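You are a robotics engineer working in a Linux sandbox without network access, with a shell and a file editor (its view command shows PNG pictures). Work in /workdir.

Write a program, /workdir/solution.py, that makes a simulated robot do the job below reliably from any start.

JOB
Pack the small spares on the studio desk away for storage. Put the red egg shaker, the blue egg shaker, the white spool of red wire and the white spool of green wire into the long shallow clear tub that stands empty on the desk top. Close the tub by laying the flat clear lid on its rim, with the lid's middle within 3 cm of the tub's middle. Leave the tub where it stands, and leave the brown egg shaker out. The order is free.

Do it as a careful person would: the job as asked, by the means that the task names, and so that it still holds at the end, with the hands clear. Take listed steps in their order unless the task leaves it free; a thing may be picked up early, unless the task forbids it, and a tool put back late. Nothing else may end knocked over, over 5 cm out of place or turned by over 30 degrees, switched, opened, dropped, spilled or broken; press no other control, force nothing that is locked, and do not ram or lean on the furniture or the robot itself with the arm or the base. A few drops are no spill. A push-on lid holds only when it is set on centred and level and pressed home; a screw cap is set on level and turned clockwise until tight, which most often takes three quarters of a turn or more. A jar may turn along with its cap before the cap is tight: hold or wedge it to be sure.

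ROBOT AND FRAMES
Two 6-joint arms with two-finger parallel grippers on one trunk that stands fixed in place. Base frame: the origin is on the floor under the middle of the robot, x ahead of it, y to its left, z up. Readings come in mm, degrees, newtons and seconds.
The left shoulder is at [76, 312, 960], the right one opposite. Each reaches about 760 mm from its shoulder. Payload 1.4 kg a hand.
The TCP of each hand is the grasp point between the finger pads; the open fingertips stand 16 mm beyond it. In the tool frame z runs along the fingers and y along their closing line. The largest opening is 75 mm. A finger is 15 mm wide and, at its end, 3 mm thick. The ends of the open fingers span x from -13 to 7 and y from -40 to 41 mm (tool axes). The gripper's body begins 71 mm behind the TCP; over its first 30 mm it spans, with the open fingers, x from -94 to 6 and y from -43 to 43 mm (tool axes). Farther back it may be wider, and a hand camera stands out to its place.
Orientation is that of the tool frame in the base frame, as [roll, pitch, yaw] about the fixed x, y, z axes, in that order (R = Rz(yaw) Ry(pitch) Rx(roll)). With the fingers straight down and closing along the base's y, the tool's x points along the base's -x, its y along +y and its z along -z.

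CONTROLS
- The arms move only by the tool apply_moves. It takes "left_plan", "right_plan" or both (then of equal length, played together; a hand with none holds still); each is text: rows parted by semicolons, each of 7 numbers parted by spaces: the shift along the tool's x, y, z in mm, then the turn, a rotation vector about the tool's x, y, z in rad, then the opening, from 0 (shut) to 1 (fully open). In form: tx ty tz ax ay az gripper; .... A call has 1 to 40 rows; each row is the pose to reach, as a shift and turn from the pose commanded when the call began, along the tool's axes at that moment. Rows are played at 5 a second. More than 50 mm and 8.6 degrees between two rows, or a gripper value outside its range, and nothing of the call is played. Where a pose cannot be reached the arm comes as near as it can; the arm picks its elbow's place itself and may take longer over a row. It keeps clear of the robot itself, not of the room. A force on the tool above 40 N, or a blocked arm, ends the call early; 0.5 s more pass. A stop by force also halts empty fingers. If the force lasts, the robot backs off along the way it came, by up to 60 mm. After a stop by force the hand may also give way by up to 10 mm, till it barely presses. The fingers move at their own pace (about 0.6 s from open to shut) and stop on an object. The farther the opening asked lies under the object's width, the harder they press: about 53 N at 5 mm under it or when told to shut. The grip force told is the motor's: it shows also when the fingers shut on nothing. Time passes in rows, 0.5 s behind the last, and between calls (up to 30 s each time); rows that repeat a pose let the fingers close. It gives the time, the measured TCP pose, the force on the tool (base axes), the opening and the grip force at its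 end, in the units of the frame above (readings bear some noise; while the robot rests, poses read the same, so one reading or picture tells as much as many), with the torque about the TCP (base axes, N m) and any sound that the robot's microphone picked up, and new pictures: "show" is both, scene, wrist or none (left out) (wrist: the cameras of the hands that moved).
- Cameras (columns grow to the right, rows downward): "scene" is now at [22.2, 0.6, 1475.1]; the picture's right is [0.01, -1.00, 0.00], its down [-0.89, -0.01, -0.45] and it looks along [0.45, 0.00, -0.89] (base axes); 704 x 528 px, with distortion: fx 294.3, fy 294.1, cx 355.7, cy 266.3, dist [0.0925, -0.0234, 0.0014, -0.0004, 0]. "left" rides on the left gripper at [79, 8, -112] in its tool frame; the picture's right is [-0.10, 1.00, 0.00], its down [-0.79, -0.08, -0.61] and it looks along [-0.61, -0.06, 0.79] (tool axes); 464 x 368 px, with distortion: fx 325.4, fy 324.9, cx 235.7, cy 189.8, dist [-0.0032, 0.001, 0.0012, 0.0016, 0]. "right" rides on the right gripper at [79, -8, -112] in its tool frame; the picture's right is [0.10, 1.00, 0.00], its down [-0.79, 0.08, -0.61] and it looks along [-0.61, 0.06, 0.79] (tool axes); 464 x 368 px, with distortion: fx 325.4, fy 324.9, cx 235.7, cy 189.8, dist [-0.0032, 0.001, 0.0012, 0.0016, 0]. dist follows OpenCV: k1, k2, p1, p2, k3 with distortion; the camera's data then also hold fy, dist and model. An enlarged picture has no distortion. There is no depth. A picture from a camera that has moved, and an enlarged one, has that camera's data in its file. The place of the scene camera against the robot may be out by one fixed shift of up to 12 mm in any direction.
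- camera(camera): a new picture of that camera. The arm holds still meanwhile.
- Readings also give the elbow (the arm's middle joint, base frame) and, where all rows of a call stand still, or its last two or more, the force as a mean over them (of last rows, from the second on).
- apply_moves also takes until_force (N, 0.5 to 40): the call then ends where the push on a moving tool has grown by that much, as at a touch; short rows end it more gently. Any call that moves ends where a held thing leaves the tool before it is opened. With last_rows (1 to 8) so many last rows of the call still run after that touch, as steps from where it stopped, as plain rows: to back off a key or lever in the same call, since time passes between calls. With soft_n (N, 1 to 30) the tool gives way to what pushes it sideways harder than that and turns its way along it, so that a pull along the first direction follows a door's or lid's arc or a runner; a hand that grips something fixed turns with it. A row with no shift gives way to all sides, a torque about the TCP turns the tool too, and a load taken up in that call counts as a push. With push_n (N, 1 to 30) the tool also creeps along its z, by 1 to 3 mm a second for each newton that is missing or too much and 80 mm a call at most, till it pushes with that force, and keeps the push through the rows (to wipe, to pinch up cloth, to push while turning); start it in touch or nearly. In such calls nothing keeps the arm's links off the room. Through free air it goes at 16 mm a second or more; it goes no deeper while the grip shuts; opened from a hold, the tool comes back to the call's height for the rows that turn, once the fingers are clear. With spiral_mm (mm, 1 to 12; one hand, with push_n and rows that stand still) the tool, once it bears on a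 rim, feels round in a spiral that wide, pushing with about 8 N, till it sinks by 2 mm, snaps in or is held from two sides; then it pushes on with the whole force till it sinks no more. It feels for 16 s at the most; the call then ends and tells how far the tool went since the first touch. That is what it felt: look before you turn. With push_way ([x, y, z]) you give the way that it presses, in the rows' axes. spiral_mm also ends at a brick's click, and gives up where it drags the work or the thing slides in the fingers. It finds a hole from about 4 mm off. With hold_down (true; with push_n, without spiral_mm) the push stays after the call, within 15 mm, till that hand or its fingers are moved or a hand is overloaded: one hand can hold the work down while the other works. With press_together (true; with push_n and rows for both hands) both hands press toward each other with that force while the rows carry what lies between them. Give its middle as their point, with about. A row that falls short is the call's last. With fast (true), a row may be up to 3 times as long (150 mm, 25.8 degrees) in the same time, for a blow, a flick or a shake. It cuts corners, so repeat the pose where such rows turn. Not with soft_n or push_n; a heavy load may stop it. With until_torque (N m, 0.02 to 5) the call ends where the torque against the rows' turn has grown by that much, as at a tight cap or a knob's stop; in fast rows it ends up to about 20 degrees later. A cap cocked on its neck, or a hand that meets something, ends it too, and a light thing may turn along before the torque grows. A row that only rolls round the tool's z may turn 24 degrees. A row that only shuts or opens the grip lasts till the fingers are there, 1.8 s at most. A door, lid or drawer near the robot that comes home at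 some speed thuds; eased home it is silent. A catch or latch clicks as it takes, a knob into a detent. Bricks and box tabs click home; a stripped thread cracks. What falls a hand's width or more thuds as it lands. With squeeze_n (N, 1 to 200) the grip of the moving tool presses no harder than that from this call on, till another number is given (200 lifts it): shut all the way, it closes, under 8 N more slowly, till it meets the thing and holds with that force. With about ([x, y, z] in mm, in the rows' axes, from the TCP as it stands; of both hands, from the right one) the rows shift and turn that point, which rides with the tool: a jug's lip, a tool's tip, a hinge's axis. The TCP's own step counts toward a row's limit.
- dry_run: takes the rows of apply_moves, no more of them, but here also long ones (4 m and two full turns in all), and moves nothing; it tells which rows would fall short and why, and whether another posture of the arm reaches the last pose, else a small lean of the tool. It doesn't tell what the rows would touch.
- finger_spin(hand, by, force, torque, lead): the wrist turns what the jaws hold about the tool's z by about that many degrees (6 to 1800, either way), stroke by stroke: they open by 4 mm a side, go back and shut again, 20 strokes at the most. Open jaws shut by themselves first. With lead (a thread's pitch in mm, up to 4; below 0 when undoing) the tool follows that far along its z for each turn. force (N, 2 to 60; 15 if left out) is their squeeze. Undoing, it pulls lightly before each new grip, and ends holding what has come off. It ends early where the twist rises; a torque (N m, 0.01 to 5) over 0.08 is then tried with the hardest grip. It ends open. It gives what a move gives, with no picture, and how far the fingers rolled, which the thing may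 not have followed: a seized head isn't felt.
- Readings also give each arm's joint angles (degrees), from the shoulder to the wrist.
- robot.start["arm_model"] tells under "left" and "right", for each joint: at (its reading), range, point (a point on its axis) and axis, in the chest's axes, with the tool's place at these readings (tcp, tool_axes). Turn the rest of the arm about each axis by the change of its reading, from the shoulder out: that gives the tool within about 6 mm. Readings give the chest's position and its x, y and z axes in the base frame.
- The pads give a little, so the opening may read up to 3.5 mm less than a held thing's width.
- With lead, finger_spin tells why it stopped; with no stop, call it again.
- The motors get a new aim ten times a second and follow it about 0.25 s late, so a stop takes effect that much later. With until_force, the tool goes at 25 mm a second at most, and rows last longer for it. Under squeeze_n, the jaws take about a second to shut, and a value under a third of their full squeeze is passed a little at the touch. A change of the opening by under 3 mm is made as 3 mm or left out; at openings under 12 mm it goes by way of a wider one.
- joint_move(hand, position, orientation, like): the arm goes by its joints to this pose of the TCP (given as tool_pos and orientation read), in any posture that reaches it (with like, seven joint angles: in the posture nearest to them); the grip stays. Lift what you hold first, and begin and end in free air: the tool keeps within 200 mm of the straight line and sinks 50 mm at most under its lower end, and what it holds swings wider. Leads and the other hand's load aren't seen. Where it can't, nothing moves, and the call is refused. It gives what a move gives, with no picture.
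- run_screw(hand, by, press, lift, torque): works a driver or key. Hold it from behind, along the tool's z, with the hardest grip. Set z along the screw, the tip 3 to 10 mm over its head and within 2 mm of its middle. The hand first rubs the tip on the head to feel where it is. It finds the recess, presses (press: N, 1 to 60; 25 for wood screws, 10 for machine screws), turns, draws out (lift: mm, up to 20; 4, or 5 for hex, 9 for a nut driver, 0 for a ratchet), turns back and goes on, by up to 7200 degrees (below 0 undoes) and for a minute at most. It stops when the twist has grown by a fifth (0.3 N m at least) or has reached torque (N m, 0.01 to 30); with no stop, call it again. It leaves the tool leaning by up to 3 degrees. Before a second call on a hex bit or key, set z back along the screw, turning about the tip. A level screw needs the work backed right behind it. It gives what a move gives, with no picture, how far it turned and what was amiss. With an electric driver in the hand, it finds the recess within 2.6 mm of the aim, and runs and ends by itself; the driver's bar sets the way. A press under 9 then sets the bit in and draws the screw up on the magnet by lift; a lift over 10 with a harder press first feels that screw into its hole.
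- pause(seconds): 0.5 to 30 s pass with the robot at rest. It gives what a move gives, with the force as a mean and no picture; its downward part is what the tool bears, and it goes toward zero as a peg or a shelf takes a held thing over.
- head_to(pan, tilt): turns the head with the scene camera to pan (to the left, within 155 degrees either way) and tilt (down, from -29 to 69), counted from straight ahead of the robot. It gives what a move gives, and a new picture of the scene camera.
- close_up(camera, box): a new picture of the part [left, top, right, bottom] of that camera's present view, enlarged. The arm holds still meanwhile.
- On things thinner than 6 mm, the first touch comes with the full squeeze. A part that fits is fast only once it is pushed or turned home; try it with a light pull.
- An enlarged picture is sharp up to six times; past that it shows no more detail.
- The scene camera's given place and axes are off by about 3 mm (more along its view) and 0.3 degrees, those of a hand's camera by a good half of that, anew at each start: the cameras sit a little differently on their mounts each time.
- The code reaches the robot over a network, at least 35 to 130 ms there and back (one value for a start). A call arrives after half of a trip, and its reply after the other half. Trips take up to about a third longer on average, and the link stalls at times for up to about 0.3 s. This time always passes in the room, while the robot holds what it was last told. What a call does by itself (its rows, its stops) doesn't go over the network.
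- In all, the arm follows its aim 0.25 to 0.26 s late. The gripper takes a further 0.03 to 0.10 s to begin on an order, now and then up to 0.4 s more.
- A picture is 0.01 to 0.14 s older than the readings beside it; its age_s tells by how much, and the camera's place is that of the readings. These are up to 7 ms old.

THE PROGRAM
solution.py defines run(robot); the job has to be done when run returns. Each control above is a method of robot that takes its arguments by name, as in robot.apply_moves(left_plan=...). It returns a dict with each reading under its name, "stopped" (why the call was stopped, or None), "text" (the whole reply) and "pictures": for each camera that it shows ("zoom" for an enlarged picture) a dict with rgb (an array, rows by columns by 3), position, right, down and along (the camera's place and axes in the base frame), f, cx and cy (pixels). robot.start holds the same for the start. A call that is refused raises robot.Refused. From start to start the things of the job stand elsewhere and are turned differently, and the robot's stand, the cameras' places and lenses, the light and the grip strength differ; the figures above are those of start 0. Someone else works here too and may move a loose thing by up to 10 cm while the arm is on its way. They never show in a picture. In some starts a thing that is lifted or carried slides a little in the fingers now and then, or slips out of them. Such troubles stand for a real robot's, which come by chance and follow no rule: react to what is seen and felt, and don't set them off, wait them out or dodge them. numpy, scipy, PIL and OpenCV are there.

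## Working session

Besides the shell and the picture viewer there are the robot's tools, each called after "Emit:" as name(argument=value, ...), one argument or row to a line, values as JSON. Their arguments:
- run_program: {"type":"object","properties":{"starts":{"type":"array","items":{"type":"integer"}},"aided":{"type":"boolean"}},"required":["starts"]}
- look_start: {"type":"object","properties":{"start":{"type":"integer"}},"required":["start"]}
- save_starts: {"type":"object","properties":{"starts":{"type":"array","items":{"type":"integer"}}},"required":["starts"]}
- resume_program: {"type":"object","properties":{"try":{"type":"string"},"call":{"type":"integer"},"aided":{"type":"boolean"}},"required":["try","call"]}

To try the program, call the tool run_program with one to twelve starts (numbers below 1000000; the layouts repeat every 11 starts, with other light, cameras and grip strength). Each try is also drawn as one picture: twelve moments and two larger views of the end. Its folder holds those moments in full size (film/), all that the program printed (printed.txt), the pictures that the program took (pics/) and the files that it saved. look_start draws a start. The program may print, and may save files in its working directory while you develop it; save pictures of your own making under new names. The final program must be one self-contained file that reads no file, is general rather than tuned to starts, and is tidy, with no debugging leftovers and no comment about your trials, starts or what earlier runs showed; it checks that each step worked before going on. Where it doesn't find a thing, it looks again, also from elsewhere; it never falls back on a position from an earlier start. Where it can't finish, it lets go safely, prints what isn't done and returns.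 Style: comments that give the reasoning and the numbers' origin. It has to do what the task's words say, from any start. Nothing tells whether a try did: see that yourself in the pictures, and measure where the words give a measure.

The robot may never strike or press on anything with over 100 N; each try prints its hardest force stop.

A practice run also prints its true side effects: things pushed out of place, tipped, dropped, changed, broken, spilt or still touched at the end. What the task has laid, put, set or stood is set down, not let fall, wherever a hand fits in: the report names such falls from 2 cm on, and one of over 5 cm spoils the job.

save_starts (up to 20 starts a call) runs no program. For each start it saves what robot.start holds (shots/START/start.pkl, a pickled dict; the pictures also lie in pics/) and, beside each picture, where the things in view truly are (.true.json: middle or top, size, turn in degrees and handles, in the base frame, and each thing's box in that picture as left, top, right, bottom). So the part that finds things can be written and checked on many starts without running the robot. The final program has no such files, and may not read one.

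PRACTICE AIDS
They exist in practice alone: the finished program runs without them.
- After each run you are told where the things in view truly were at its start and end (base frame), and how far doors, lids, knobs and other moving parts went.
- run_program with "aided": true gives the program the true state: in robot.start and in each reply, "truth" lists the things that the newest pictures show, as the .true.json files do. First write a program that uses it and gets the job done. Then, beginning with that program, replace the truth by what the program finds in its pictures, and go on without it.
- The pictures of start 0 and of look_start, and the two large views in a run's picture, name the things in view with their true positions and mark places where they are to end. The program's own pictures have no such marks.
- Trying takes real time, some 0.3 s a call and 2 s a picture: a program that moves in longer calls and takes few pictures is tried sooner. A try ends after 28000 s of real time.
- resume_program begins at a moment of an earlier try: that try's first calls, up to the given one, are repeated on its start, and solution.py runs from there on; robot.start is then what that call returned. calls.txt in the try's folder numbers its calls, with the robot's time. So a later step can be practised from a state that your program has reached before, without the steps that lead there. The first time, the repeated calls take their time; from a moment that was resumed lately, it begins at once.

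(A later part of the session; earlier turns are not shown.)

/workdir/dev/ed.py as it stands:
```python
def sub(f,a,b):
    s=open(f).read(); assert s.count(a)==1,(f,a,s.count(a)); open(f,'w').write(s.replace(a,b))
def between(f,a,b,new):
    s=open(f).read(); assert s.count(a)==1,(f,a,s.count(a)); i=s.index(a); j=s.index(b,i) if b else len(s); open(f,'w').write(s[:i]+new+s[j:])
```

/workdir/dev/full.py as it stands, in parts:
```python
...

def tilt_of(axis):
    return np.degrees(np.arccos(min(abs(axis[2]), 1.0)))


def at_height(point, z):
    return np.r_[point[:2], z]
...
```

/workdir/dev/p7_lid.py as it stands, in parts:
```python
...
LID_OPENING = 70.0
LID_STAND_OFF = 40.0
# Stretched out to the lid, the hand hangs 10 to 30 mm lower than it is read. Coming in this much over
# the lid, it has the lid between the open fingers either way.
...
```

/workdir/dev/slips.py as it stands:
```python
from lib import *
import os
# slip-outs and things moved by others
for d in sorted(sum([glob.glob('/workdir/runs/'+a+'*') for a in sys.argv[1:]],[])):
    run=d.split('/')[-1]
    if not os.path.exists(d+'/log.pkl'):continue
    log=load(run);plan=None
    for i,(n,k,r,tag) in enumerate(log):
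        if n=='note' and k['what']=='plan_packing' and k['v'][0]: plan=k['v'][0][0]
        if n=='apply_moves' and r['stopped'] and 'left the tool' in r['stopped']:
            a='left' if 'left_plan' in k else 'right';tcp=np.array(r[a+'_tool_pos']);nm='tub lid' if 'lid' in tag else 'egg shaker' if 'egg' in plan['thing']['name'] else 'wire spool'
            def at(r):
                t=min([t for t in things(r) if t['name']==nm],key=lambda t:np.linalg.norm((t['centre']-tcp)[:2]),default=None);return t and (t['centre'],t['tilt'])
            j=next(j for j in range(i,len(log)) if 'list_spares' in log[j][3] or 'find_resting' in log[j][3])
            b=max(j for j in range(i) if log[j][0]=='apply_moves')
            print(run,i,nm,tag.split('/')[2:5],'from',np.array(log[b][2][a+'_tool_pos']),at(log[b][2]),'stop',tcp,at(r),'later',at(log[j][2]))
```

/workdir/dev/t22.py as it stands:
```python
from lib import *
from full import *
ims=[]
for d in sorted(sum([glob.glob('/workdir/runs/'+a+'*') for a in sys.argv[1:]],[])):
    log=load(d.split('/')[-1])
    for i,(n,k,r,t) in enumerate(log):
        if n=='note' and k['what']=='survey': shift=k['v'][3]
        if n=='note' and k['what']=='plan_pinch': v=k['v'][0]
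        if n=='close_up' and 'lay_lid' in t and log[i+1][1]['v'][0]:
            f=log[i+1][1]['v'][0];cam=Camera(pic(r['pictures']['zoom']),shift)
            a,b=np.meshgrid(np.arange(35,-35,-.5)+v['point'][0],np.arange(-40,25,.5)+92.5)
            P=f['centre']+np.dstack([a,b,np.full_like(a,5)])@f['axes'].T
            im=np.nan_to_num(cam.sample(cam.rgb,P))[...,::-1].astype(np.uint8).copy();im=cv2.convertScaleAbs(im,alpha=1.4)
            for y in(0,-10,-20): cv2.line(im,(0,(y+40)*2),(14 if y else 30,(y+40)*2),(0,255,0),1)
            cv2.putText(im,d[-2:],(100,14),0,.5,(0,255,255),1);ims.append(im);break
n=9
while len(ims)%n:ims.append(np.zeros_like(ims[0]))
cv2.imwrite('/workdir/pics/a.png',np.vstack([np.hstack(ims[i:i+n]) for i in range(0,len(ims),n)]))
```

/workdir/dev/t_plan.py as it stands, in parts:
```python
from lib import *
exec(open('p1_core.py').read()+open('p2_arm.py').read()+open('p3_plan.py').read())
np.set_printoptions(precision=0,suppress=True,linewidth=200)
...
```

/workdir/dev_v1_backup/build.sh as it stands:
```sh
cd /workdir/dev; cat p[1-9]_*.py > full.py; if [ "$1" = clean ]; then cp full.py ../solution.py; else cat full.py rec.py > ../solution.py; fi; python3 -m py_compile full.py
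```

Emit:
run_program(
  starts=[110,111,112,113,114,115,116,117,118,119,120,130],
  aided=true,
)

```text
start 110: the program ran to its end; ended at 384 s after 199 calls; force stops 0; side effects: none; picture: runs/026_start110/film.png
truly, at the start (base frame, mm): wire spool middle [456.0, 379.0, 835.0], turned 134.0 degrees; clear tub top [530.0, 50.0, 823.0], turned 0.0 degrees; egg shaker middle [559.0, 335.0, 848.0], turned 56.0 degrees; egg shaker middle [488.0, -178.0, 848.0], turned -135.0 degrees; wire spool middle [596.0, -216.0, 835.0], turned 10.0 degrees; tub lid middle [510.0, -370.0, 873.0], turned -90.0 degrees; clear tub middle [530.0, 50.0, 857.0], turned 0.0 degrees; fuse box middle [510.0, -370.0, 845.0], turned -90.0 degrees; white note key middle [479.0, 537.0, 610.0], slid to -0.0 (shut 0.0, open 9.0); white note key middle [479.0, 561.0, 610.0], slid to -0.0 (shut 0.0, open 9.0); white note key middle [487.0, 512.0, 610.0], slid to -0.0 (shut 0.0, open 9.0); white note key middle [487.0, 492.0, 610.0], slid to -0.0 (shut 0.0, open 9.0); step thirteen pad button middle [338.0, -420.0, 587.0], slid to -0.0 (shut 0.0, open 3.0); white note key middle [479.0, 467.0, 610.0], slid to -0.0 (shut 0.0, open 9.0); white note key middle [487.0, 586.0, 610.0], slid to -0.0 (shut 0.0, open 9.0); white note key middle [479.0, -262.0, 610.0], slid to -0.0 (shut 0.0, open 9.0)
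truly, at the end (base frame, mm): wire spool middle [532.0, 83.0, 839.0], turned 137.0 degrees; clear tub top [530.0, 50.0, 823.0], turned 0.0 degrees; egg shaker middle [530.0, 159.0, 852.0], turned -25.0 degrees; egg shaker middle [494.0, -42.0, 852.0], turned -47.0 degrees; wire spool middle [548.0, -12.0, 839.0], turned 38.0 degrees; tub lid middle [530.0, 50.0, 898.0], turned 1.0 degrees; clear tub middle [530.0, 50.0, 857.0], turned 0.0 degrees; guitar pick middle [380.0, -639.0, 821.0], turned -90.0 degrees; copper tumbler middle [440.0, -675.0, 888.0], turned -90.0 degrees; fuse box middle [510.0, -370.0, 845.0], turned -90.0 degrees
truly, parts that move: white note key slides from 0 (shut) to 9 (open) mm: -0 at the start, -0 to -0 on the way, -0 at the end; step thirteen pad button slides from 0 (shut) to 3 (open) mm: -0 at the start, -0 to -0 on the way, -0 at the end; step nine pad button slides from 0 (shut) to 3 (open) mm: -0 at the start, -0 to -0 on the way, -0 at the end; step five pad button slides from 0 (shut) to 3 (open) mm: -0 at the start, -0 to -0 on the way, -0 at the end; step fourteen pad button slides from 0 (shut) to 3 (open) mm: -0 at the start, -0 to -0 on the way, -0 at the end; filter box mid knob turns from 0 (shut) to 270 (open) degrees: 135 at the start, 135 to 135 on the way, 135 at the end; filter box high knob turns from 0 (shut) to 270 (open) degrees: 135 at the start, 135 to 135 on the way, 135 at the end; filter box low knob turns from 0 (shut) to 270 (open) degrees: 135 at the start, 135 to 135 on the way, 135 at the end
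Trying again: the left arm was stopped in row 5 (left hand): the held thing left the tool; the commanded pose is now the measured one.
The lid lies 1 mm from the tub's middle, turned by 1.2 degrees.

start 111: the program ran to its end; ended at 452 s after 213 calls; force stops 0; side effects: none; picture: runs/026_start111/film.png
truly, at the start (base frame, mm): wire spool middle [531.0, 291.0, 835.0], turned 102.0 degrees; clear tub top [577.0, 28.0, 823.0], turned 2.0 degrees; egg shaker middle [546.0, 377.0, 848.0], turned -26.0 degrees; egg shaker middle [544.0, -238.0, 848.0], turned -175.0 degrees; wire spool middle [620.0, -205.0, 835.0], turned 29.0 degrees; tub lid middle [560.0, -370.0, 873.0], turned -90.0 degrees; clear tub middle [577.0, 28.0, 857.0], turned 2.0 degrees; fuse box middle [560.0, -370.0, 845.0], turned -90.0 degrees; step thirteen pad button middle [388.0, -420.0, 587.0], slid to -0.0 (shut 0.0, open 3.0); white note key middle [529.0, 537.0, 610.0], slid to -0.0 (shut 0.0, open 9.0); white note key middle [529.0, 561.0, 610.0], slid to -0.0 (shut 0.0, open 9.0); white note key middle [529.0, 467.0, 610.0], slid to -0.0 (shut 0.0, open 9.0); white note key middle [537.0, 512.0, 610.0], slid to -0.0 (shut 0.0, open 9.0); white note key middle [537.0, 492.0, 610.0], slid to -0.0 (shut 0.0, open 9.0); step nine pad button middle [432.0, -420.0, 587.0], slid to -0.0 (shut 0.0, open 3.0); white note key middle [537.0, 586.0, 610.0], slid to -0.0 (shut 0.0, open 9.0)
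truly, at the end (base frame, mm): wire spool middle [570.0, 65.0, 839.0], turned 170.0 degrees; clear tub top [577.0, 28.0, 823.0], turned 2.0 degrees; egg shaker middle [571.0, 135.0, 852.0], turned -113.0 degrees; egg shaker middle [541.0, -45.0, 852.0], turned 85.0 degrees; wire spool middle [595.0, -57.0, 839.0], turned 3.0 degrees; tub lid middle [576.0, 30.0, 898.0], turned 2.0 degrees; clear tub middle [577.0, 28.0, 857.0], turned 2.0 degrees; guitar pick middle [430.0, -639.0, 821.0], turned -90.0 degrees; copper tumbler middle [490.0, -675.0, 888.0], turned -90.0 degrees
truly, parts that move: step thirteen pad button slides from 0 (shut) to 3 (open) mm: -0 at the start, -0 to -0 on the way, -0 at the end; white note key slides from 0 (shut) to 9 (open) mm: -0 at the start, -0 to -0 on the way, -0 at the end; step nine pad button slides from 0 (shut) to 3 (open) mm: -0 at the start, -0 to -0 on the way, -0 at the end; step fourteen pad button slides from 0 (shut) to 3 (open) mm: -0 at the start, -0 to -0 on the way, -0 at the end; step five pad button slides from 0 (shut) to 3 (open) mm: -0 at the start, -0 to -0 on the way, -0 at the end; step ten pad button slides from 0 (shut) to 3 (open) mm: -0 at the start, -0 to -0 on the way, -0 at the end; filter box high knob turns from 0 (shut) to 270 (open) degrees: 135 at the start, 135 to 135 on the way, 135 at the end; filter box mid knob turns from 0 (shut) to 270 (open) degrees: 135 at the start, 135 to 135 on the way, 135 at the end
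The lid lies 2 mm from the tub's middle, turned by -0.3 degrees.

start 112: the program ran to its end; ended at 389 s after 196 calls; force stops 0; side effects: none; picture: runs/026_start112/film.png
truly, at the start (base frame, mm): wire spool middle [524.0, 351.0, 835.0], turned -123.0 degrees; clear tub top [530.0, 50.0, 823.0], turned 0.0 degrees; egg shaker middle [541.0, 445.0, 848.0], turned -176.0 degrees; egg shaker middle [461.0, -218.0, 848.0], turned -163.0 degrees; wire spool middle [555.0, -187.0, 835.0], turned 93.0 degrees; tub lid middle [510.0, -370.0, 873.0], turned -90.0 degrees; clear tub middle [530.0, 50.0, 857.0], turned 0.0 degrees; fuse box middle [510.0, -370.0, 845.0], turned -90.0 degrees; white note key middle [479.0, 537.0, 610.0], slid to -0.0 (shut 0.0, open 9.0); white note key middle [479.0, 561.0, 610.0], slid to -0.0 (shut 0.0, open 9.0); white note key middle [487.0, 512.0, 610.0], slid to -0.0 (shut 0.0, open 9.0); white note key middle [487.0, 492.0, 610.0], slid to -0.0 (shut 0.0, open 9.0); step thirteen pad button middle [338.0, -420.0, 587.0], slid to -0.0 (shut 0.0, open 3.0); white note key middle [479.0, 467.0, 610.0], slid to -0.0 (shut 0.0, open 9.0); white note key middle [487.0, 586.0, 610.0], slid to -0.0 (shut 0.0, open 9.0); white note key middle [479.0, -262.0, 610.0], slid to -0.0 (shut 0.0, open 9.0)
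truly, at the end (base frame, mm): wire spool middle [528.0, 90.0, 839.0], turned -136.0 degrees; clear tub top [531.0, 50.0, 823.0], turned 0.0 degrees; egg shaker middle [526.0, 158.0, 852.0], turned 90.0 degrees; egg shaker middle [521.0, 9.0, 852.0], turned 109.0 degrees; wire spool middle [531.0, -57.0, 839.0], turned 98.0 degrees; tub lid middle [529.0, 50.0, 898.0], turned 0.0 degrees; clear tub middle [531.0, 50.0, 857.0], turned 0.0 degrees; guitar pick middle [380.0, -639.0, 821.0], turned -90.0 degrees; copper tumbler middle [440.0, -675.0, 888.0], turned -90.0 degrees; fuse box middle [510.0, -370.0, 845.0], turned -90.0 degrees
truly, parts that move: white note key slides from 0 (shut) to 9 (open) mm: -0 at the start, -0 to -0 on the way, -0 at the end; step thirteen pad button slides from 0 (shut) to 3 (open) mm: -0 at the start, -0 to -0 on the way, -0 at the end; step nine pad button slides from 0 (shut) to 3 (open) mm: -0 at the start, -0 to -0 on the way, -0 at the end; step five pad button slides from 0 (shut) to 3 (open) mm: -0 at the start, -0 to -0 on the way, -0 at the end; step fourteen pad button slides from 0 (shut) to 3 (open) mm: -0 at the start, -0 to -0 on the way, -0 at the end; black note key slides from 0 (shut) to 9 (open) mm: -0 at the start, -0 to -0 on the way, -0 at the end; filter box high knob turns from 0 (shut) to 270 (open) degrees: 135 at the start, 135 to 135 on the way, 135 at the end; filter box mid knob turns from 0 (shut) to 270 (open) degrees: 135 at the start, 135 to 135 on the way, 135 at the end
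Trying again: the red spool is not where it was seen.
The lid lies 2 mm from the tub's middle, turned by -0.2 degrees.

start 113: the program ran to its end; ended at 385 s after 182 calls; force stops 0; side effects: none; picture: runs/026_start113/film.png
truly, at the start (base frame, mm): wire spool middle [532.0, 232.0, 835.0], turned -67.0 degrees; clear tub top [594.0, -9.0, 823.0], turned -2.0 degrees; egg shaker middle [628.0, 337.0, 848.0], turned 90.0 degrees; egg shaker middle [546.0, -242.0, 848.0], turned -151.0 degrees; wire spool middle [657.0, -262.0, 835.0], turned -3.0 degrees; tub lid middle [560.0, -420.0, 873.0], turned -90.0 degrees; clear tub middle [594.0, -9.0, 857.0], turned -2.0 degrees; fuse box middle [560.0, -420.0, 845.0], turned -90.0 degrees; white note key middle [529.0, 323.0, 610.0], slid to -0.0 (shut 0.0, open 9.0); white note key middle [529.0, 346.0, 610.0], slid to -0.0 (shut 0.0, open 9.0); white note key middle [537.0, 298.0, 610.0], slid to -0.0 (shut 0.0, open 9.0); controller d key middle [529.0, 252.0, 610.0], slid to -0.0 (shut 0.0, open 9.0); controller c key middle [537.0, 278.0, 610.0], slid to -0.0 (shut 0.0, open 9.0); white note key middle [537.0, 372.0, 610.0], slid to -0.0 (shut 0.0, open 9.0); controller e key middle [537.0, 227.0, 610.0], slid to -0.0 (shut 0.0, open 9.0); black note key middle [571.0, 311.0, 617.0], slid to -0.0 (shut 0.0, open 9.0)
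truly, at the end (base frame, mm): wire spool middle [599.0, 5.0, 839.0], turned -4.0 degrees; egg shaker middle [596.0, 96.0, 852.0], turned 95.0 degrees; egg shaker middle [551.0, -101.0, 852.0], turned -76.0 degrees; wire spool middle [608.0, -88.0, 839.0], turned 8.0 degrees; tub lid middle [593.0, -9.0, 898.0], turned -2.0 degrees; clear tub middle [594.0, -9.0, 857.0], turned -2.0 degrees; guitar pick middle [430.0, -689.0, 821.0], turned -90.0 degrees; copper tumbler middle [490.0, -725.0, 888.0], turned -90.0 degrees
truly, parts that move: white note key slides from 0 (shut) to 9 (open) mm: -0 at the start, -0 to -0 on the way, -0 at the end; controller d key slides from 0 (shut) to 9 (open) mm: -0 at the start, -0 to -0 on the way, -0 at the end; controller c key slides from 0 (shut) to 9 (open) mm: -0 at the start, -0 to -0 on the way, -0 at the end; controller e key slides from 0 (shut) to 9 (open) mm: -0 at the start, -0 to -0 on the way, -0 at the end; black note key slides from 0 (shut) to 9 (open) mm: -0 at the start, -0 to -0 on the way, -0 at the end; step thirteen pad button slides from 0 (shut) to 3 (open) mm: -0 at the start, -0 to -0 on the way, -0 at the end; step nine pad button slides from 0 (shut) to 3 (open) mm: -0 at the start, -0 to -0 on the way, -0 at the end; filter box high knob turns from 0 (shut) to 270 (open) degrees: 135 at the start, 135 to 135 on the way, 135 at the end
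The lid lies 1 mm from the tub's middle, turned by 0.5 degrees.

start 114: the program ran to its end; ended at 397 s after 205 calls; force stops 0; side effects: none; picture: runs/026_start114/film.png
truly, at the start (base frame, mm): wire spool middle [552.0, 271.0, 835.0], turned -32.0 degrees; clear tub top [580.0, 50.0, 823.0], turned 0.0 degrees; egg shaker middle [532.0, 383.0, 848.0], turned -108.0 degrees; egg shaker middle [555.0, -220.0, 848.0], turned 34.0 degrees; wire spool middle [645.0, -214.0, 835.0], turned 64.0 degrees; tub lid middle [560.0, -370.0, 873.0], turned -90.0 degrees; clear tub middle [580.0, 50.0, 857.0], turned 0.0 degrees; fuse box middle [560.0, -370.0, 845.0], turned -90.0 degrees; controller d key middle [529.0, 302.0, 610.0], slid to -0.0 (shut 0.0, open 9.0); controller e key middle [537.0, 277.0, 610.0], slid to -0.0 (shut 0.0, open 9.0); controller c key middle [537.0, 328.0, 610.0], slid to -0.0 (shut 0.0, open 9.0); controller f key middle [537.0, 257.0, 610.0], slid to -0.0 (shut 0.0, open 9.0); white note key middle [537.0, 348.0, 610.0], slid to -0.0 (shut 0.0, open 9.0); controller g key middle [529.0, 232.0, 610.0], slid to -0.0 (shut 0.0, open 9.0); white note key middle [529.0, 373.0, 610.0], slid to -0.0 (shut 0.0, open 9.0); controller a key middle [529.0, 208.0, 610.0], slid to -0.0 (shut 0.0, open 9.0)
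truly, at the end (base frame, mm): wire spool middle [600.0, 139.0, 839.0], turned 50.0 degrees; egg shaker middle [539.0, 140.0, 852.0], turned -121.0 degrees; egg shaker middle [596.0, 61.0, 852.0], turned 144.0 degrees; wire spool middle [577.0, -49.0, 839.0], turned 79.0 degrees; tub lid middle [579.0, 48.0, 898.0], turned 0.0 degrees; clear tub middle [580.0, 50.0, 857.0], turned 0.0 degrees; guitar pick middle [430.0, -639.0, 821.0], turned -90.0 degrees; copper tumbler middle [490.0, -675.0, 888.0], turned -90.0 degrees
truly, parts that move: controller d key slides from 0 (shut) to 9 (open) mm: -0 at the start, -0 to -0 on the way, -0 at the end; controller e key slides from 0 (shut) to 9 (open) mm: -0 at the start, -0 to -0 on the way, -0 at the end; controller c key slides from 0 (shut) to 9 (open) mm: -0 at the start, -0 to -0 on the way, -0 at the end; controller f key slides from 0 (shut) to 9 (open) mm: -0 at the start, -0 to -0 on the way, -0 at the end; white note key slides from 0 (shut) to 9 (open) mm: -0 at the start, -0 to -0 on the way, -0 at the end; controller g key slides from 0 (shut) to 9 (open) mm: -0 at the start, -0 to -0 on the way, -0 at the end; controller a key slides from 0 (shut) to 9 (open) mm: -0 at the start, -0 to -0 on the way, -0 at the end; step thirteen pad button slides from 0 (shut) to 3 (open) mm: -0 at the start, -0 to -0 on the way, -0 at the end
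Trying again: the right arm was stopped in row 9 (right hand): the held thing left the tool; the commanded pose is now the measured one.
The lid lies 2 mm from the tub's middle, turned by -0.0 degrees.

start 115: the program ran to its end; ended at 413 s after 191 calls; force stops 0; side effects: none; picture: runs/026_start115/film.png
truly, at the start (base frame, mm): wire spool middle [539.0, 328.0, 835.0], turned -129.0 degrees; clear tub top [542.0, 27.0, 823.0], turned 2.0 degrees; egg shaker middle [669.0, 342.0, 848.0], turned 110.0 degrees; egg shaker middle [490.0, -236.0, 848.0], turned -70.0 degrees; wire spool middle [602.0, -221.0, 835.0], turned 32.0 degrees; tub lid middle [560.0, -420.0, 873.0], turned -90.0 degrees; clear tub middle [542.0, 27.0, 857.0], turned 2.0 degrees; fuse box middle [560.0, -420.0, 845.0], turned -90.0 degrees; white note key middle [529.0, 511.0, 610.0], slid to -0.0 (shut 0.0, open 9.0); white note key middle [529.0, 487.0, 610.0], slid to -0.0 (shut 0.0, open 9.0); white note key middle [537.0, 536.0, 610.0], slid to -0.0 (shut 0.0, open 9.0); white note key middle [529.0, 581.0, 610.0], slid to -0.0 (shut 0.0, open 9.0); white note key middle [537.0, 556.0, 610.0], slid to -0.0 (shut 0.0, open 9.0); white note key middle [537.0, 462.0, 610.0], slid to -0.0 (shut 0.0, open 9.0); white note key middle [537.0, 607.0, 610.0], slid to -0.0 (shut 0.0, open 9.0); white note key middle [537.0, 442.0, 610.0], slid to -0.0 (shut 0.0, open 9.0)
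truly, at the end (base frame, mm): wire spool middle [512.0, 57.0, 839.0], turned -123.0 degrees; egg shaker middle [543.0, -12.0, 852.0], turned 28.0 degrees; egg shaker middle [534.0, -94.0, 852.0], turned 4.0 degrees; wire spool middle [543.0, 129.0, 839.0], turned 42.0 degrees; tub lid middle [541.0, 30.0, 898.0], turned 2.0 degrees; clear tub middle [542.0, 27.0, 857.0], turned 2.0 degrees; guitar pick middle [430.0, -689.0, 821.0], turned -90.0 degrees; copper tumbler middle [490.0, -725.0, 888.0], turned -90.0 degrees
truly, parts that move: white note key slides from 0 (shut) to 9 (open) mm: -0 at the start, -0 to -0 on the way, -0 at the end; step thirteen pad button slides from 0 (shut) to 3 (open) mm: -0 at the start, -0 to -0 on the way, -0 at the end; step nine pad button slides from 0 (shut) to 3 (open) mm: -0 at the start, -0 to -0 on the way, -0 at the end; black note key slides from 0 (shut) to 9 (open) mm: -0 at the start, -0 to -0 on the way, -0 at the end; filter box mid knob turns from 0 (shut) to 270 (open) degrees: 135 at the start, 135 to 135 on the way, 135 at the end; filter box high knob turns from 0 (shut) to 270 (open) degrees: 135 at the start, 135 to 135 on the way, 135 at the end; filter box low knob turns from 0 (shut) to 270 (open) degrees: 135 at the start, 135 to 135 on the way, 135 at the end; controller c key slides from 0 (shut) to 9 (open) mm: -0 at the start, -0 to -0 on the way, -0 at the end
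The lid lies 3 mm from the tub's middle, turned by -0.3 degrees.

start 116: the program ran to its end; ended at 348 s after 180 calls; force stops 0; side effects: none; picture: runs/026_start116/film.png
truly, at the start (base frame, mm): wire spool middle [446.0, 316.0, 835.0], turned 173.0 degrees; clear tub top [530.0, 50.0, 823.0], turned 0.0 degrees; egg shaker middle [518.0, 287.0, 848.0], turned -176.0 degrees; egg shaker middle [438.0, -204.0, 848.0], turned -84.0 degrees; wire spool middle [596.0, -192.0, 835.0], turned -40.0 degrees; tub lid middle [510.0, -370.0, 873.0], turned -90.0 degrees; clear tub middle [530.0, 50.0, 857.0], turned 0.0 degrees; fuse box middle [510.0, -370.0, 845.0], turned -90.0 degrees; controller d key middle [479.0, 302.0, 610.0], slid to -0.0 (shut 0.0, open 9.0); controller e key middle [487.0, 277.0, 610.0], slid to -0.0 (shut 0.0, open 9.0); controller c key middle [487.0, 328.0, 610.0], slid to -0.0 (shut 0.0, open 9.0); controller f key middle [487.0, 257.0, 610.0], slid to -0.0 (shut 0.0, open 9.0); white note key middle [487.0, 348.0, 610.0], slid to -0.0 (shut 0.0, open 9.0); black note key middle [521.0, 291.0, 617.0], slid to -0.0 (shut 0.0, open 9.0); controller g key middle [479.0, 232.0, 610.0], slid to -0.0 (shut 0.0, open 9.0); black note key middle [521.0, 314.0, 617.0], slid to -0.0 (shut 0.0, open 9.0)
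truly, at the end (base frame, mm): wire spool middle [510.0, 30.0, 839.0], turned -171.0 degrees; clear tub top [530.0, 50.0, 823.0], turned 0.0 degrees; egg shaker middle [527.0, 164.0, 852.0], turned 19.0 degrees; egg shaker middle [549.0, 81.0, 852.0], turned 0.0 degrees; wire spool middle [532.0, -45.0, 839.0], turned 38.0 degrees; tub lid middle [530.0, 46.0, 898.0], turned 0.0 degrees; clear tub middle [530.0, 50.0, 857.0], turned 0.0 degrees; guitar pick middle [380.0, -639.0, 821.0], turned -90.0 degrees; copper tumbler middle [440.0, -675.0, 888.0], turned -90.0 degrees; fuse box middle [510.0, -370.0, 845.0], turned -90.0 degrees
truly, parts that move: controller d key slides from 0 (shut) to 9 (open) mm: -0 at the start, -0 to -0 on the way, -0 at the end; controller e key slides from 0 (shut) to 9 (open) mm: -0 at the start, -0 to -0 on the way, -0 at the end; controller c key slides from 0 (shut) to 9 (open) mm: -0 at the start, -0 to -0 on the way, -0 at the end; controller f key slides from 0 (shut) to 9 (open) mm: -0 at the start, -0 to -0 on the way, -0 at the end; white note key slides from 0 (shut) to 9 (open) mm: -0 at the start, -0 to -0 on the way, -0 at the end; black note key slides from 0 (shut) to 9 (open) mm: -0 at the start, -0 to -0 on the way, -0 at the end; controller g key slides from 0 (shut) to 9 (open) mm: -0 at the start, -0 to -0 on the way, -0 at the end; step thirteen pad button slides from 0 (shut) to 3 (open) mm: -0 at the start, -0 to -0 on the way, -0 at the end
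The lid lies 4 mm from the tub's middle, turned by -0.0 degrees.

start 117: the program ran to its end; ended at 388 s after 200 calls; force stops 0; side effects: none; picture: runs/026_start117/film.png
truly, at the start (base frame, mm): wire spool middle [475.0, 377.0, 835.0], turned -176.0 degrees; clear tub top [530.0, 0.0, 823.0], turned 0.0 degrees; egg shaker middle [596.0, 319.0, 848.0], turned 169.0 degrees; egg shaker middle [502.0, -253.0, 848.0], turned 105.0 degrees; wire spool middle [576.0, -277.0, 835.0], turned 104.0 degrees; tub lid middle [510.0, -420.0, 873.0], turned -90.0 degrees; clear tub middle [530.0, 0.0, 857.0], turned 0.0 degrees; fuse box middle [510.0, -420.0, 845.0], turned -90.0 degrees; white note key middle [479.0, 511.0, 610.0], slid to -0.0 (shut 0.0, open 9.0); white note key middle [479.0, 487.0, 610.0], slid to -0.0 (shut 0.0, open 9.0); white note key middle [487.0, 536.0, 610.0], slid to -0.0 (shut 0.0, open 9.0); white note key middle [487.0, 556.0, 610.0], slid to -0.0 (shut 0.0, open 9.0); white note key middle [479.0, 581.0, 610.0], slid to -0.0 (shut 0.0, open 9.0); white note key middle [487.0, 462.0, 610.0], slid to -0.0 (shut 0.0, open 9.0); white note key middle [487.0, 442.0, 610.0], slid to -0.0 (shut 0.0, open 9.0); black note key middle [521.0, 523.0, 617.0], slid to -0.0 (shut 0.0, open 9.0)
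truly, at the end (base frame, mm): wire spool middle [531.0, 42.0, 839.0], turned 176.0 degrees; clear tub top [530.0, 0.0, 823.0], turned 0.0 degrees; egg shaker middle [537.0, 106.0, 852.0], turned 85.0 degrees; egg shaker middle [524.0, -107.0, 852.0], turned -169.0 degrees; wire spool middle [520.0, -41.0, 839.0], turned -106.0 degrees; tub lid middle [529.0, -2.0, 898.0], turned 0.0 degrees; clear tub middle [530.0, 0.0, 857.0], turned 0.0 degrees; guitar pick middle [380.0, -689.0, 821.0], turned -90.0 degrees; copper tumbler middle [440.0, -725.0, 888.0], turned -90.0 degrees; fuse box middle [510.0, -420.0, 845.0], turned -90.0 degrees
truly, parts that move: white note key slides from 0 (shut) to 9 (open) mm: -0 at the start, -0 to -0 on the way, -0 at the end; black note key slides from 0 (shut) to 9 (open) mm: -0 at the start, -0 to -0 on the way, -0 at the end; step thirteen pad button slides from 0 (shut) to 3 (open) mm: -0 at the start, -0 to -0 on the way, -0 at the end; filter box low knob turns from 0 (shut) to 270 (open) degrees: 135 at the start, 135 to 135 on the way, 135 at the end; filter box mid knob turns from 0 (shut) to 270 (open) degrees: 135 at the start, 135 to 135 on the way, 135 at the end; filter box high knob turns from 0 (shut) to 270 (open) degrees: 135 at the start, 135 to 135 on the way, 135 at the end; transport save button slides from 0 (shut) to 3 (open) mm: -0 at the start, -0 to -0 on the way, -0 at the end; backup dock copy button slides from 0 (shut) to 3 (open) mm: -0 at the start, -0 to -0 on the way, -0 at the end
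Trying again: the green spool is not where it was seen.
The lid lies 2 mm from the tub's middle, turned by -0.2 degrees.

start 118: the program ran to its end; ended at 367 s after 187 calls; force stops 0; side effects: none; picture: runs/026_start118/film.png
truly, at the start (base frame, mm): wire spool middle [530.0, 355.0, 835.0], turned -177.0 degrees; clear tub top [536.0, 31.0, 823.0], turned -178.0 degrees; egg shaker middle [595.0, 303.0, 848.0], turned -93.0 degrees; egg shaker middle [504.0, -285.0, 848.0], turned -102.0 degrees; wire spool middle [584.0, -272.0, 835.0], turned -173.0 degrees; tub lid middle [510.0, -420.0, 873.0], turned -90.0 degrees; clear tub middle [536.0, 31.0, 857.0], turned -178.0 degrees; fuse box middle [510.0, -420.0, 845.0], turned -90.0 degrees; white note key middle [479.0, 511.0, 610.0], slid to -0.0 (shut 0.0, open 9.0); white note key middle [479.0, 487.0, 610.0], slid to -0.0 (shut 0.0, open 9.0); white note key middle [487.0, 536.0, 610.0], slid to -0.0 (shut 0.0, open 9.0); white note key middle [487.0, 462.0, 610.0], slid to -0.0 (shut 0.0, open 9.0); white note key middle [487.0, 556.0, 610.0], slid to -0.0 (shut 0.0, open 9.0); white note key middle [479.0, 581.0, 610.0], slid to -0.0 (shut 0.0, open 9.0); white note key middle [487.0, 442.0, 610.0], slid to -0.0 (shut 0.0, open 9.0); white note key middle [479.0, 417.0, 610.0], slid to -0.0 (shut 0.0, open 9.0)
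truly, at the end (base frame, mm): wire spool middle [523.0, 65.0, 839.0], turned -142.0 degrees; clear tub top [536.0, 31.0, 823.0], turned -178.0 degrees; egg shaker middle [538.0, -9.0, 852.0], turned -174.0 degrees; egg shaker middle [541.0, -75.0, 852.0], turned -107.0 degrees; wire spool middle [547.0, 137.0, 839.0], turned -65.0 degrees; tub lid middle [539.0, 30.0, 898.0], turned 1.0 degrees; clear tub middle [536.0, 31.0, 857.0], turned -178.0 degrees; guitar pick middle [380.0, -689.0, 821.0], turned -90.0 degrees; copper tumbler middle [440.0, -725.0, 888.0], turned -90.0 degrees; fuse box middle [510.0, -420.0, 845.0], turned -90.0 degrees
truly, parts that move: white note key slides from 0 (shut) to 9 (open) mm: -0 at the start, -0 to -0 on the way, -0 at the end; black note key slides from 0 (shut) to 9 (open) mm: -0 at the start, -0 to -0 on the way, -0 at the end; step thirteen pad button slides from 0 (shut) to 3 (open) mm: -0 at the start, -0 to -0 on the way, -0 at the end; filter box low knob turns from 0 (shut) to 270 (open) degrees: 135 at the start, 135 to 135 on the way, 135 at the end; filter box mid knob turns from 0 (shut) to 270 (open) degrees: 135 at the start, 135 to 135 on the way, 135 at the end; filter box high knob turns from 0 (shut) to 270 (open) degrees: 135 at the start, 135 to 135 on the way, 135 at the end; transport save button slides from 0 (shut) to 3 (open) mm: -0 at the start, -0 to -0 on the way, -0 at the end; transport mix fader slides from 0 (shut) to 80 (open) mm: 40 at the start, 40 to 40 on the way, 40 at the end
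The lid lies 4 mm from the tub's middle, turned by -0.9 degrees.

start 119: the program ran to its end; ended at 397 s after 200 calls; force stops 0; side effects: none; picture: runs/026_start119/film.png
truly, at the start (base frame, mm): wire spool middle [549.0, 352.0, 835.0], turned -161.0 degrees; clear tub top [590.0, 76.0, 823.0], turned 7.0 degrees; egg shaker middle [663.0, 308.0, 848.0], turned 40.0 degrees; egg shaker middle [526.0, -276.0, 848.0], turned -76.0 degrees; wire spool middle [616.0, -262.0, 835.0], turned 128.0 degrees; tub lid middle [560.0, -420.0, 873.0], turned -90.0 degrees; clear tub middle [590.0, 76.0, 857.0], turned 7.0 degrees; fuse box middle [560.0, -420.0, 845.0], turned -90.0 degrees; white note key middle [529.0, 511.0, 610.0], slid to -0.0 (shut 0.0, open 9.0); white note key middle [529.0, 487.0, 610.0], slid to -0.0 (shut 0.0, open 9.0); white note key middle [537.0, 536.0, 610.0], slid to -0.0 (shut 0.0, open 9.0); white note key middle [529.0, 581.0, 610.0], slid to -0.0 (shut 0.0, open 9.0); white note key middle [537.0, 556.0, 610.0], slid to -0.0 (shut 0.0, open 9.0); white note key middle [537.0, 462.0, 610.0], slid to -0.0 (shut 0.0, open 9.0); white note key middle [537.0, 442.0, 610.0], slid to -0.0 (shut 0.0, open 9.0); white note key middle [529.0, 417.0, 610.0], slid to -0.0 (shut 0.0, open 9.0)
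truly, at the end (base frame, mm): wire spool middle [558.0, 145.0, 839.0], turned -174.0 degrees; clear tub top [590.0, 76.0, 823.0], turned 7.0 degrees; egg shaker middle [611.0, 78.0, 852.0], turned 21.0 degrees; egg shaker middle [560.0, -19.0, 852.0], turned 26.0 degrees; wire spool middle [622.0, -15.0, 839.0], turned -165.0 degrees; tub lid middle [589.0, 75.0, 898.0], turned 6.0 degrees; clear tub middle [590.0, 76.0, 857.0], turned 7.0 degrees; guitar pick middle [430.0, -689.0, 821.0], turned -90.0 degrees; copper tumbler middle [490.0, -725.0, 888.0], turned -90.0 degrees
truly, parts that move: white note key slides from 0 (shut) to 9 (open) mm: -0 at the start, -0 to -0 on the way, -0 at the end; step thirteen pad button slides from 0 (shut) to 3 (open) mm: -0 at the start, -0 to -0 on the way, -0 at the end; step nine pad button slides from 0 (shut) to 3 (open) mm: -0 at the start, -0 to -0 on the way, -0 at the end; black note key slides from 0 (shut) to 9 (open) mm: -0 at the start, -0 to -0 on the way, -0 at the end; filter box mid knob turns from 0 (shut) to 270 (open) degrees: 135 at the start, 135 to 135 on the way, 135 at the end; filter box low knob turns from 0 (shut) to 270 (open) degrees: 135 at the start, 135 to 135 on the way, 135 at the end; filter box high knob turns from 0 (shut) to 270 (open) degrees: 135 at the start, 135 to 135 on the way, 135 at the end; controller b key slides from 0 (shut) to 9 (open) mm: -0 at the start, -0 to -0 on the way, -0 at the end
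The lid lies 1 mm from the tub's middle, turned by -0.7 degrees.

start 120: the program ran to its end; ended at 355 s after 174 calls; force stops 0; side effects: none; picture: runs/026_start120/film.png
truly, at the start (base frame, mm): wire spool middle [520.0, 275.0, 835.0], turned 150.0 degrees; clear tub top [505.0, 35.0, 823.0], turned 0.0 degrees; egg shaker middle [634.0, 293.0, 848.0], turned -5.0 degrees; egg shaker middle [462.0, -236.0, 848.0], turned -70.0 degrees; wire spool middle [550.0, -177.0, 835.0], turned 178.0 degrees; tub lid middle [510.0, -370.0, 873.0], turned -90.0 degrees; clear tub middle [505.0, 35.0, 857.0], turned 0.0 degrees; fuse box middle [510.0, -370.0, 845.0], turned -90.0 degrees; white note key middle [479.0, 537.0, 610.0], slid to -0.0 (shut 0.0, open 9.0); white note key middle [479.0, 561.0, 610.0], slid to -0.0 (shut 0.0, open 9.0); white note key middle [487.0, 512.0, 610.0], slid to -0.0 (shut 0.0, open 9.0); white note key middle [479.0, 467.0, 610.0], slid to -0.0 (shut 0.0, open 9.0); white note key middle [487.0, 492.0, 610.0], slid to -0.0 (shut 0.0, open 9.0); white note key middle [487.0, 586.0, 610.0], slid to -0.0 (shut 0.0, open 9.0); white note key middle [487.0, 442.0, 610.0], slid to -0.0 (shut 0.0, open 9.0); step thirteen pad button middle [338.0, -420.0, 587.0], slid to -0.0 (shut 0.0, open 3.0)
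truly, at the end (base frame, mm): wire spool middle [485.0, 53.0, 839.0], turned 62.0 degrees; clear tub top [505.0, 35.0, 823.0], turned 0.0 degrees; egg shaker middle [506.0, 132.0, 852.0], turned -66.0 degrees; egg shaker middle [504.0, -94.0, 852.0], turned -73.0 degrees; wire spool middle [507.0, -27.0, 839.0], turned 176.0 degrees; tub lid middle [505.0, 32.0, 898.0], turned 0.0 degrees; clear tub middle [505.0, 35.0, 857.0], turned 0.0 degrees; guitar pick middle [380.0, -639.0, 821.0], turned -90.0 degrees; copper tumbler middle [440.0, -675.0, 888.0], turned -90.0 degrees; fuse box middle [510.0, -370.0, 845.0], turned -90.0 degrees
truly, parts that move: white note key slides from 0 (shut) to 9 (open) mm: -0 at the start, -0 to -0 on the way, -0 at the end; step thirteen pad button slides from 0 (shut) to 3 (open) mm: -0 at the start, -0 to -0 on the way, -0 at the end; step nine pad button slides from 0 (shut) to 3 (open) mm: -0 at the start, -0 to -0 on the way, -0 at the end; step five pad button slides from 0 (shut) to 3 (open) mm: -0 at the start, -0 to -0 on the way, -0 at the end; step fourteen pad button slides from 0 (shut) to 3 (open) mm: -0 at the start, -0 to -0 on the way, -0 at the end; black note key slides from 0 (shut) to 9 (open) mm: -0 at the start, -0 to -0 on the way, -0 at the end; filter box high knob turns from 0 (shut) to 270 (open) degrees: 135 at the start, 135 to 135 on the way, 135 at the end; filter box mid knob turns from 0 (shut) to 270 (open) degrees: 135 at the start, 135 to 135 on the way, 135 at the end
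The lid lies 4 mm from the tub's middle, turned by -0.0 degrees.

start 130: the program ran to its end; ended at 434 s after 222 calls; force stops 0; side effects: none; picture: runs/026_start130/film.png
truly, at the start (base frame, mm): wire spool middle [549.0, 352.0, 835.0], turned -161.0 degrees; clear tub top [590.0, 76.0, 823.0], turned 7.0 degrees; egg shaker middle [663.0, 308.0, 848.0], turned 40.0 degrees; egg shaker middle [526.0, -276.0, 848.0], turned -76.0 degrees; wire spool middle [616.0, -262.0, 835.0], turned 128.0 degrees; tub lid middle [560.0, -420.0, 873.0], turned -90.0 degrees; clear tub middle [590.0, 76.0, 857.0], turned 7.0 degrees; fuse box middle [560.0, -420.0, 845.0], turned -90.0 degrees; white note key middle [529.0, 511.0, 610.0], slid to -0.0 (shut 0.0, open 9.0); white note key middle [529.0, 487.0, 610.0], slid to -0.0 (shut 0.0, open 9.0); white note key middle [537.0, 536.0, 610.0], slid to -0.0 (shut 0.0, open 9.0); white note key middle [529.0, 581.0, 610.0], slid to -0.0 (shut 0.0, open 9.0); white note key middle [537.0, 556.0, 610.0], slid to -0.0 (shut 0.0, open 9.0); white note key middle [537.0, 462.0, 610.0], slid to -0.0 (shut 0.0, open 9.0); white note key middle [537.0, 442.0, 610.0], slid to -0.0 (shut 0.0, open 9.0); white note key middle [529.0, 417.0, 610.0], slid to -0.0 (shut 0.0, open 9.0)
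truly, at the end (base frame, mm): wire spool middle [557.0, 144.0, 839.0], turned -171.0 degrees; clear tub top [590.0, 76.0, 823.0], turned 7.0 degrees; egg shaker middle [594.0, 61.0, 852.0], turned 3.0 degrees; egg shaker middle [558.0, -19.0, 852.0], turned 27.0 degrees; wire spool middle [619.0, -28.0, 839.0], turned 180.0 degrees; tub lid middle [591.0, 74.0, 898.0], turned 7.0 degrees; clear tub middle [590.0, 76.0, 857.0], turned 7.0 degrees; guitar pick middle [430.0, -689.0, 821.0], turned -90.0 degrees; copper tumbler middle [490.0, -725.0, 888.0], turned -90.0 degrees
truly, parts that move: white note key slides from 0 (shut) to 9 (open) mm: -0 at the start, -0 to -0 on the way, -0 at the end; step thirteen pad button slides from 0 (shut) to 3 (open) mm: -0 at the start, -0 to -0 on the way, -0 at the end; step nine pad button slides from 0 (shut) to 3 (open) mm: -0 at the start, -0 to -0 on the way, -0 at the end; black note key slides from 0 (shut) to 9 (open) mm: -0 at the start, -0 to -0 on the way, -0 at the end; filter box mid knob turns from 0 (shut) to 270 (open) degrees: 135 at the start, 135 to 135 on the way, 135 at the end; filter box low knob turns from 0 (shut) to 270 (open) degrees: 135 at the start, 135 to 135 on the way, 135 at the end; filter box high knob turns from 0 (shut) to 270 (open) degrees: 135 at the start, 135 to 135 on the way, 135 at the end; controller b key slides from 0 (shut) to 9 (open) mm: -0 at the start, -0 to -0 on the way, -0 at the end
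The lid lies 3 mm from the tub's middle, turned by -0.1 degrees.
```

```bash
cd /workdir/dev; cp full.py old/full_v3.py; python3 sm.py 026 | cut -c1-330; python3 t25.py 026 | sed -n '1,7p;19,24p'; python3 slips.py 026; python3 t22.py 026
```

```text
026_start110 F15@164 nosight [] | STOP@29:stopped in row 5 (left hand): the held thing left the tool; the comman | wl20>20 r49,32 e3,2 h3 t3>0 | er10>10 r27,19 e-4,-3 h0 t0>0 | el15>15 r49,21 e-1,3 h1 t2>0 | wr40>25 r11,12 e-4,-3 h6 t14>0 || AGAIN left arm was stopped in row 5 (left hand): the held thing left the tool; the comma
026_start111 F15@139 nosight [] | wl25>25 r29,28 e0,4 h1 t2>0 | er20>20 r11,11 e-0,2 h0 t1>0 | el25>25 r50,16 e-3,2 h0 t3>0 | wr35>35 r5,10 e-5,3 h0 t1>0 || lid 2 -0.3 degrees. 
026_start112 F17@125 nosight [58] | er25>25 r24,32 e-2,-8 h1 t6>0 | el15>15 r54,24 e0,4 h0 t3>0 | wr25>25 r19,15 e2,-3 h0 t1>0 | wl35>20 r23,16 e-3,8 h7 t16>0 || AGAIN red spool is not where it was seen. lid 2 -0.2 degrees. 
026_start113 F17@167 nosight [108] | wl35>35 r37,19 e6,1 h0 t0>0 | er15>15 r25,15 e-0,-1 h0 t1>0 | el40>40 r43,14 e-2,2 h0 t1>0 | wr35>30 r11,10 e0,-0 h0 t1>0 || lid 1 0.5 degrees. 
026_start114 F14@176 nosight [58, 67] | el10>10 r41,19 e-3,1 h1 t1>0 | wl45>35 r24,8 e3,-0 h5 t11>0 | er45>50 r15,19 e-0,-3 h1 t12>0 | STOP@134:stopped in row 9 (right hand): the held thing left the tool; the comma | wr35>35 r8,17 e-3,-9 h1 t2>0 || AGAIN right arm was stopped in row 9 (right hand): the held thing left the tool; 
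026_start115 F16@148 nosight [] | er15>15 r27,14 e-4,-6 h0 t0>0 | wl15>15 r51,29 e-8,-1 h2 t2>0 | el35>35 r45,18 e-3,8 h1 t2>0 | wr45>45 r22,4 e2,-1 h1 t2>0 || lid 3 -0.3 degrees. 
026_start116 F14@150 nosight [] | wl20>20 r24,29 e0,7 h2 t4>0 | er40>40 r26,12 e1,-1 h0 t1>0 | el15>15 r34,23 e-5,9 h1 t7>0 | wr40>35 r14,16 e1,-7 h3 t6>0 || lid 4 -0.0 degrees. 
026_start117 F15@83 nosight [98] | wl20>20 r48,33 e2,3 h0 t0>0 | er10>10 r19,26 e-5,-6 h1 t4>0 | wr25>20 r9,14 e-5,-12 h1 t1>0 | el20>20 r52,13 e5,2 h1 t5>0 || AGAIN green spool is not where it was seen. lid 2 -0.2 degrees. 
026_start118 F16@110 nosight [98] | er20>20 r15,23 e-2,2 h4 t3>0 | wl20>20 r32,29 e5,5 h2 t4>0 | wr50>50 r10,13 e-3,-1 h1 t3>0 | el35>35 r36,17 e-0,5 h3 t6>0 || lid 4 -0.9 degrees. 
026_start119 F15@35 nosight [] | er25>25 r19,4 e-1,-4 h0 t2>0 | wl15>15 r40,27 e-7,6 h1 t2>0 | el50>50 r11,14 e-1,12 h0 t1>0 | wr40>40 r18,5 e1,-4 h1 t2>0 || lid 1 -0.7 degrees. 
026_start120 F13@30 nosight [] | er5>5 r23,19 e1,-2 h1 t1>0 | wl10>10 r35,29 e-1,5 h1 t2>0 | wr30>20 r6,19 e1,-3 h1 t3>0 | el30>30 r39,20 e1,6 h1 t1>0 || lid 4 -0.0 degrees. 
026_start130 F15@78 nosight [] | er25>25 r18,4 e-5,-4 h0 t2>0 | wl15>15 r40,27 e-7,6 h1 t1>0 | wr40>40 r17,5 e-2,-5 h0 t1>0 | el50>50 r11,17 e-1,14 h10 t2>0 || lid 3 -0.1 degrees. 
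48 read [-0.5  0.1] [2.2 1. ] true [-2.8  1. ] [3.5 6.3]
l read [-0.5 -0. ] [2.2 0.9] true-read [-2.5  6.1] [4.1 3.6]
r read [-0.6  0.3] [2.1 1. ] true-read [-2.1 -4.3] [2.4 4.1]
111 106 l e [ 7.3 -1.1] [1.3 3.7] 35 16 2 59 1 29 31 3
130 114 r w [4.  1.5] [-0.1 -1.5] 34 5 2 33 2 28 33 5
114 104 r e [3.  1.7] [  0.7 -11.2] 42 19 2 56 2 34 38 11
120 103 r w [-3.4 -0.7] [-1.3 -4.8] 54 19 2 42 1 35 33 10
119 35 r e [-1.5  1.8] [-3.9 -4. ] 15 4 2 49 1 29 33 4
130 36 r e [-0.3 -0.6] [-5.7 -5.9] 15 4 2 47 1 26 30 4
120 34 r e [-1.8  0. ] [-1.6 -1.4] 16 19 2 63 1 40 39 1
111 73 r e [-2.2  0.3] [-3.5  1. ] 18 11 2 46 1 29 30 2
114 34 l e [-0.7 -0.3] [-3.5  1.5] 18 19 2 38 1 27 30 1
113 74 r e [-2.4  0.5] [-1.3 -1. ] 19 15 2 42 1 32 32 2
026_start110 29 wire spool ['carry_into_tub', 'rise', 'reach'] from [457.  380.  848.3] ([456.0, 376.0, 835.0], 0) stop [457.2 378.5 891.3] ([455.0, 383.0, 835.0], 0) later ([455.0, 383.0, 835.0], 0)
026_start114 134 wire spool ['carry_into_tub', 'rise', 'reach'] from [ 641.  -213.4  880.9] ([642.0, -214.0, 866.0], 1) stop [ 642.  -213.4  920.9] ([640.0, -216.0, 835.0], 0) later ([640.0, -216.0, 835.0], 0)
```

View /workdir/pics/a.png

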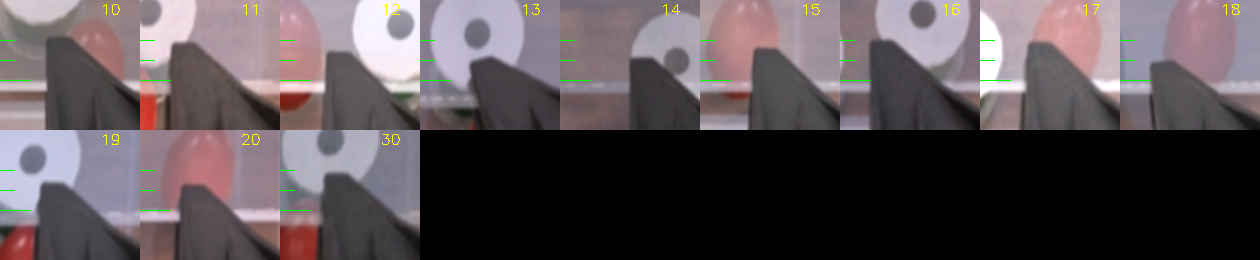

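```bash
cd /workdir/dev; cat > /tmp/e.py <<'EOF'
from ed import *
sub('p1_core.py','''def tilt_of(axis):
    return np.degrees(np.arccos(min(abs(axis[2]), 1.0)))


''','')
sub('p7_lid.py','''LID_STAND_OFF = 40.0
''','''LID_STAND_OFF = 40.0  # so far back, the fingertips are some 10 mm clear of the edge
''')
EOF
PYTHONPATH=. python3 /tmp/e.py; sh build.sh clean; cmp full.py ../solution.py && echo same; wc -l ../solution.py; awk 'length>120' ../solution.py; grep -nE "truth|pickle|open\(|import " ../solution.py; grep -nE "#" ../solution.py | grep -iE "trial|start|run|tried|earlier|debug"; grep -n -A18 "^# The lid is pinched" ../solution.py; grep -n -A9 "def within_reach" ../solution.py
```

```text
same
1331 ../solution.py
6:from collections import namedtuple
7:from contextlib import suppress
9:import cv2
10:import numpy as np
11:from scipy.optimize import least_squares
12:from scipy.spatial.transform import Rotation
139:# Link lengths and joint ranges follow robot.start["arm_model"]. The joints are: base turn, shoulder,
509:        # Moving the hand one way is the same as moving the earlier thing the other way, to its spot.
1318:            arm.shift(np.array([-15, 0, 60]), 20)  # the hands start low, just before the desk and the lid
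1067:# The lid is pinched by a long edge, one finger over it and one under it, where it overhangs its box.
1068-BITE = 17.0         # how far the fingertips reach in over the edge
1069-LID_OPENING = 70.0
1070-LID_STAND_OFF = 40.0  # so far back, the fingertips are some 10 mm clear of the edge
1071-# Stretched out to the lid, the hand hangs 10 to 30 mm lower than it is read. Coming in this much over
1072-# the lid, it has the lid between the open fingers either way.
1073-LID_ENTRY = 27.0
1074-PINCH_RISE = 18.0   # then the gripped edge is 15 to 35 mm up, and the lid does not yet slide on its box
1075-LAY_TILT = 5.0      # the far edge touches the rim first
1076-LID_CRUISE = RIM + 60
1077-# The lid overhangs the rim by just 3 mm. To leave the lower finger a way out it is laid this far
1078-# toward the robot, and then pushed to the middle.
1079-LAY_OFFSET = BITE + 3
1080-Pinch = namedtuple("Pinch", "score arm lid point axes tilt")  # point and axes: the tool in the lid's frame
1081-
1082-
1083-def tool_pose(pinch, centre, lid_axes):
1084-    return centre + lid_axes @ pinch.point, lid_axes @ pinch.axes
1085-
247:    def within_reach(self, position, axes):
248-        """The axes, swung outward no more than it takes to reach the position with 2 degrees to spare."""
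249-        swing = np.arange(60.0)
250-        swung = from_rotvec(np.radians(swing)[:, None] * unit(np.cross(position - self.base, UP))) @ axes
251-        _, _, elbow, pitch, _, _ = self.joints(position, swung).T
252-        # Near full stretch the wrist pitch stalls early: measured 78 degrees with the elbow at 27, 84 at 43.
253-        spare = np.minimum(self.spare(position, swung), 70 + 0.36 * elbow - pitch)
254-        return swung[np.argmax(np.minimum(spare, 2) - 0.2 * swing)]
255-
256-    def by_joints(self, start, goal):
```

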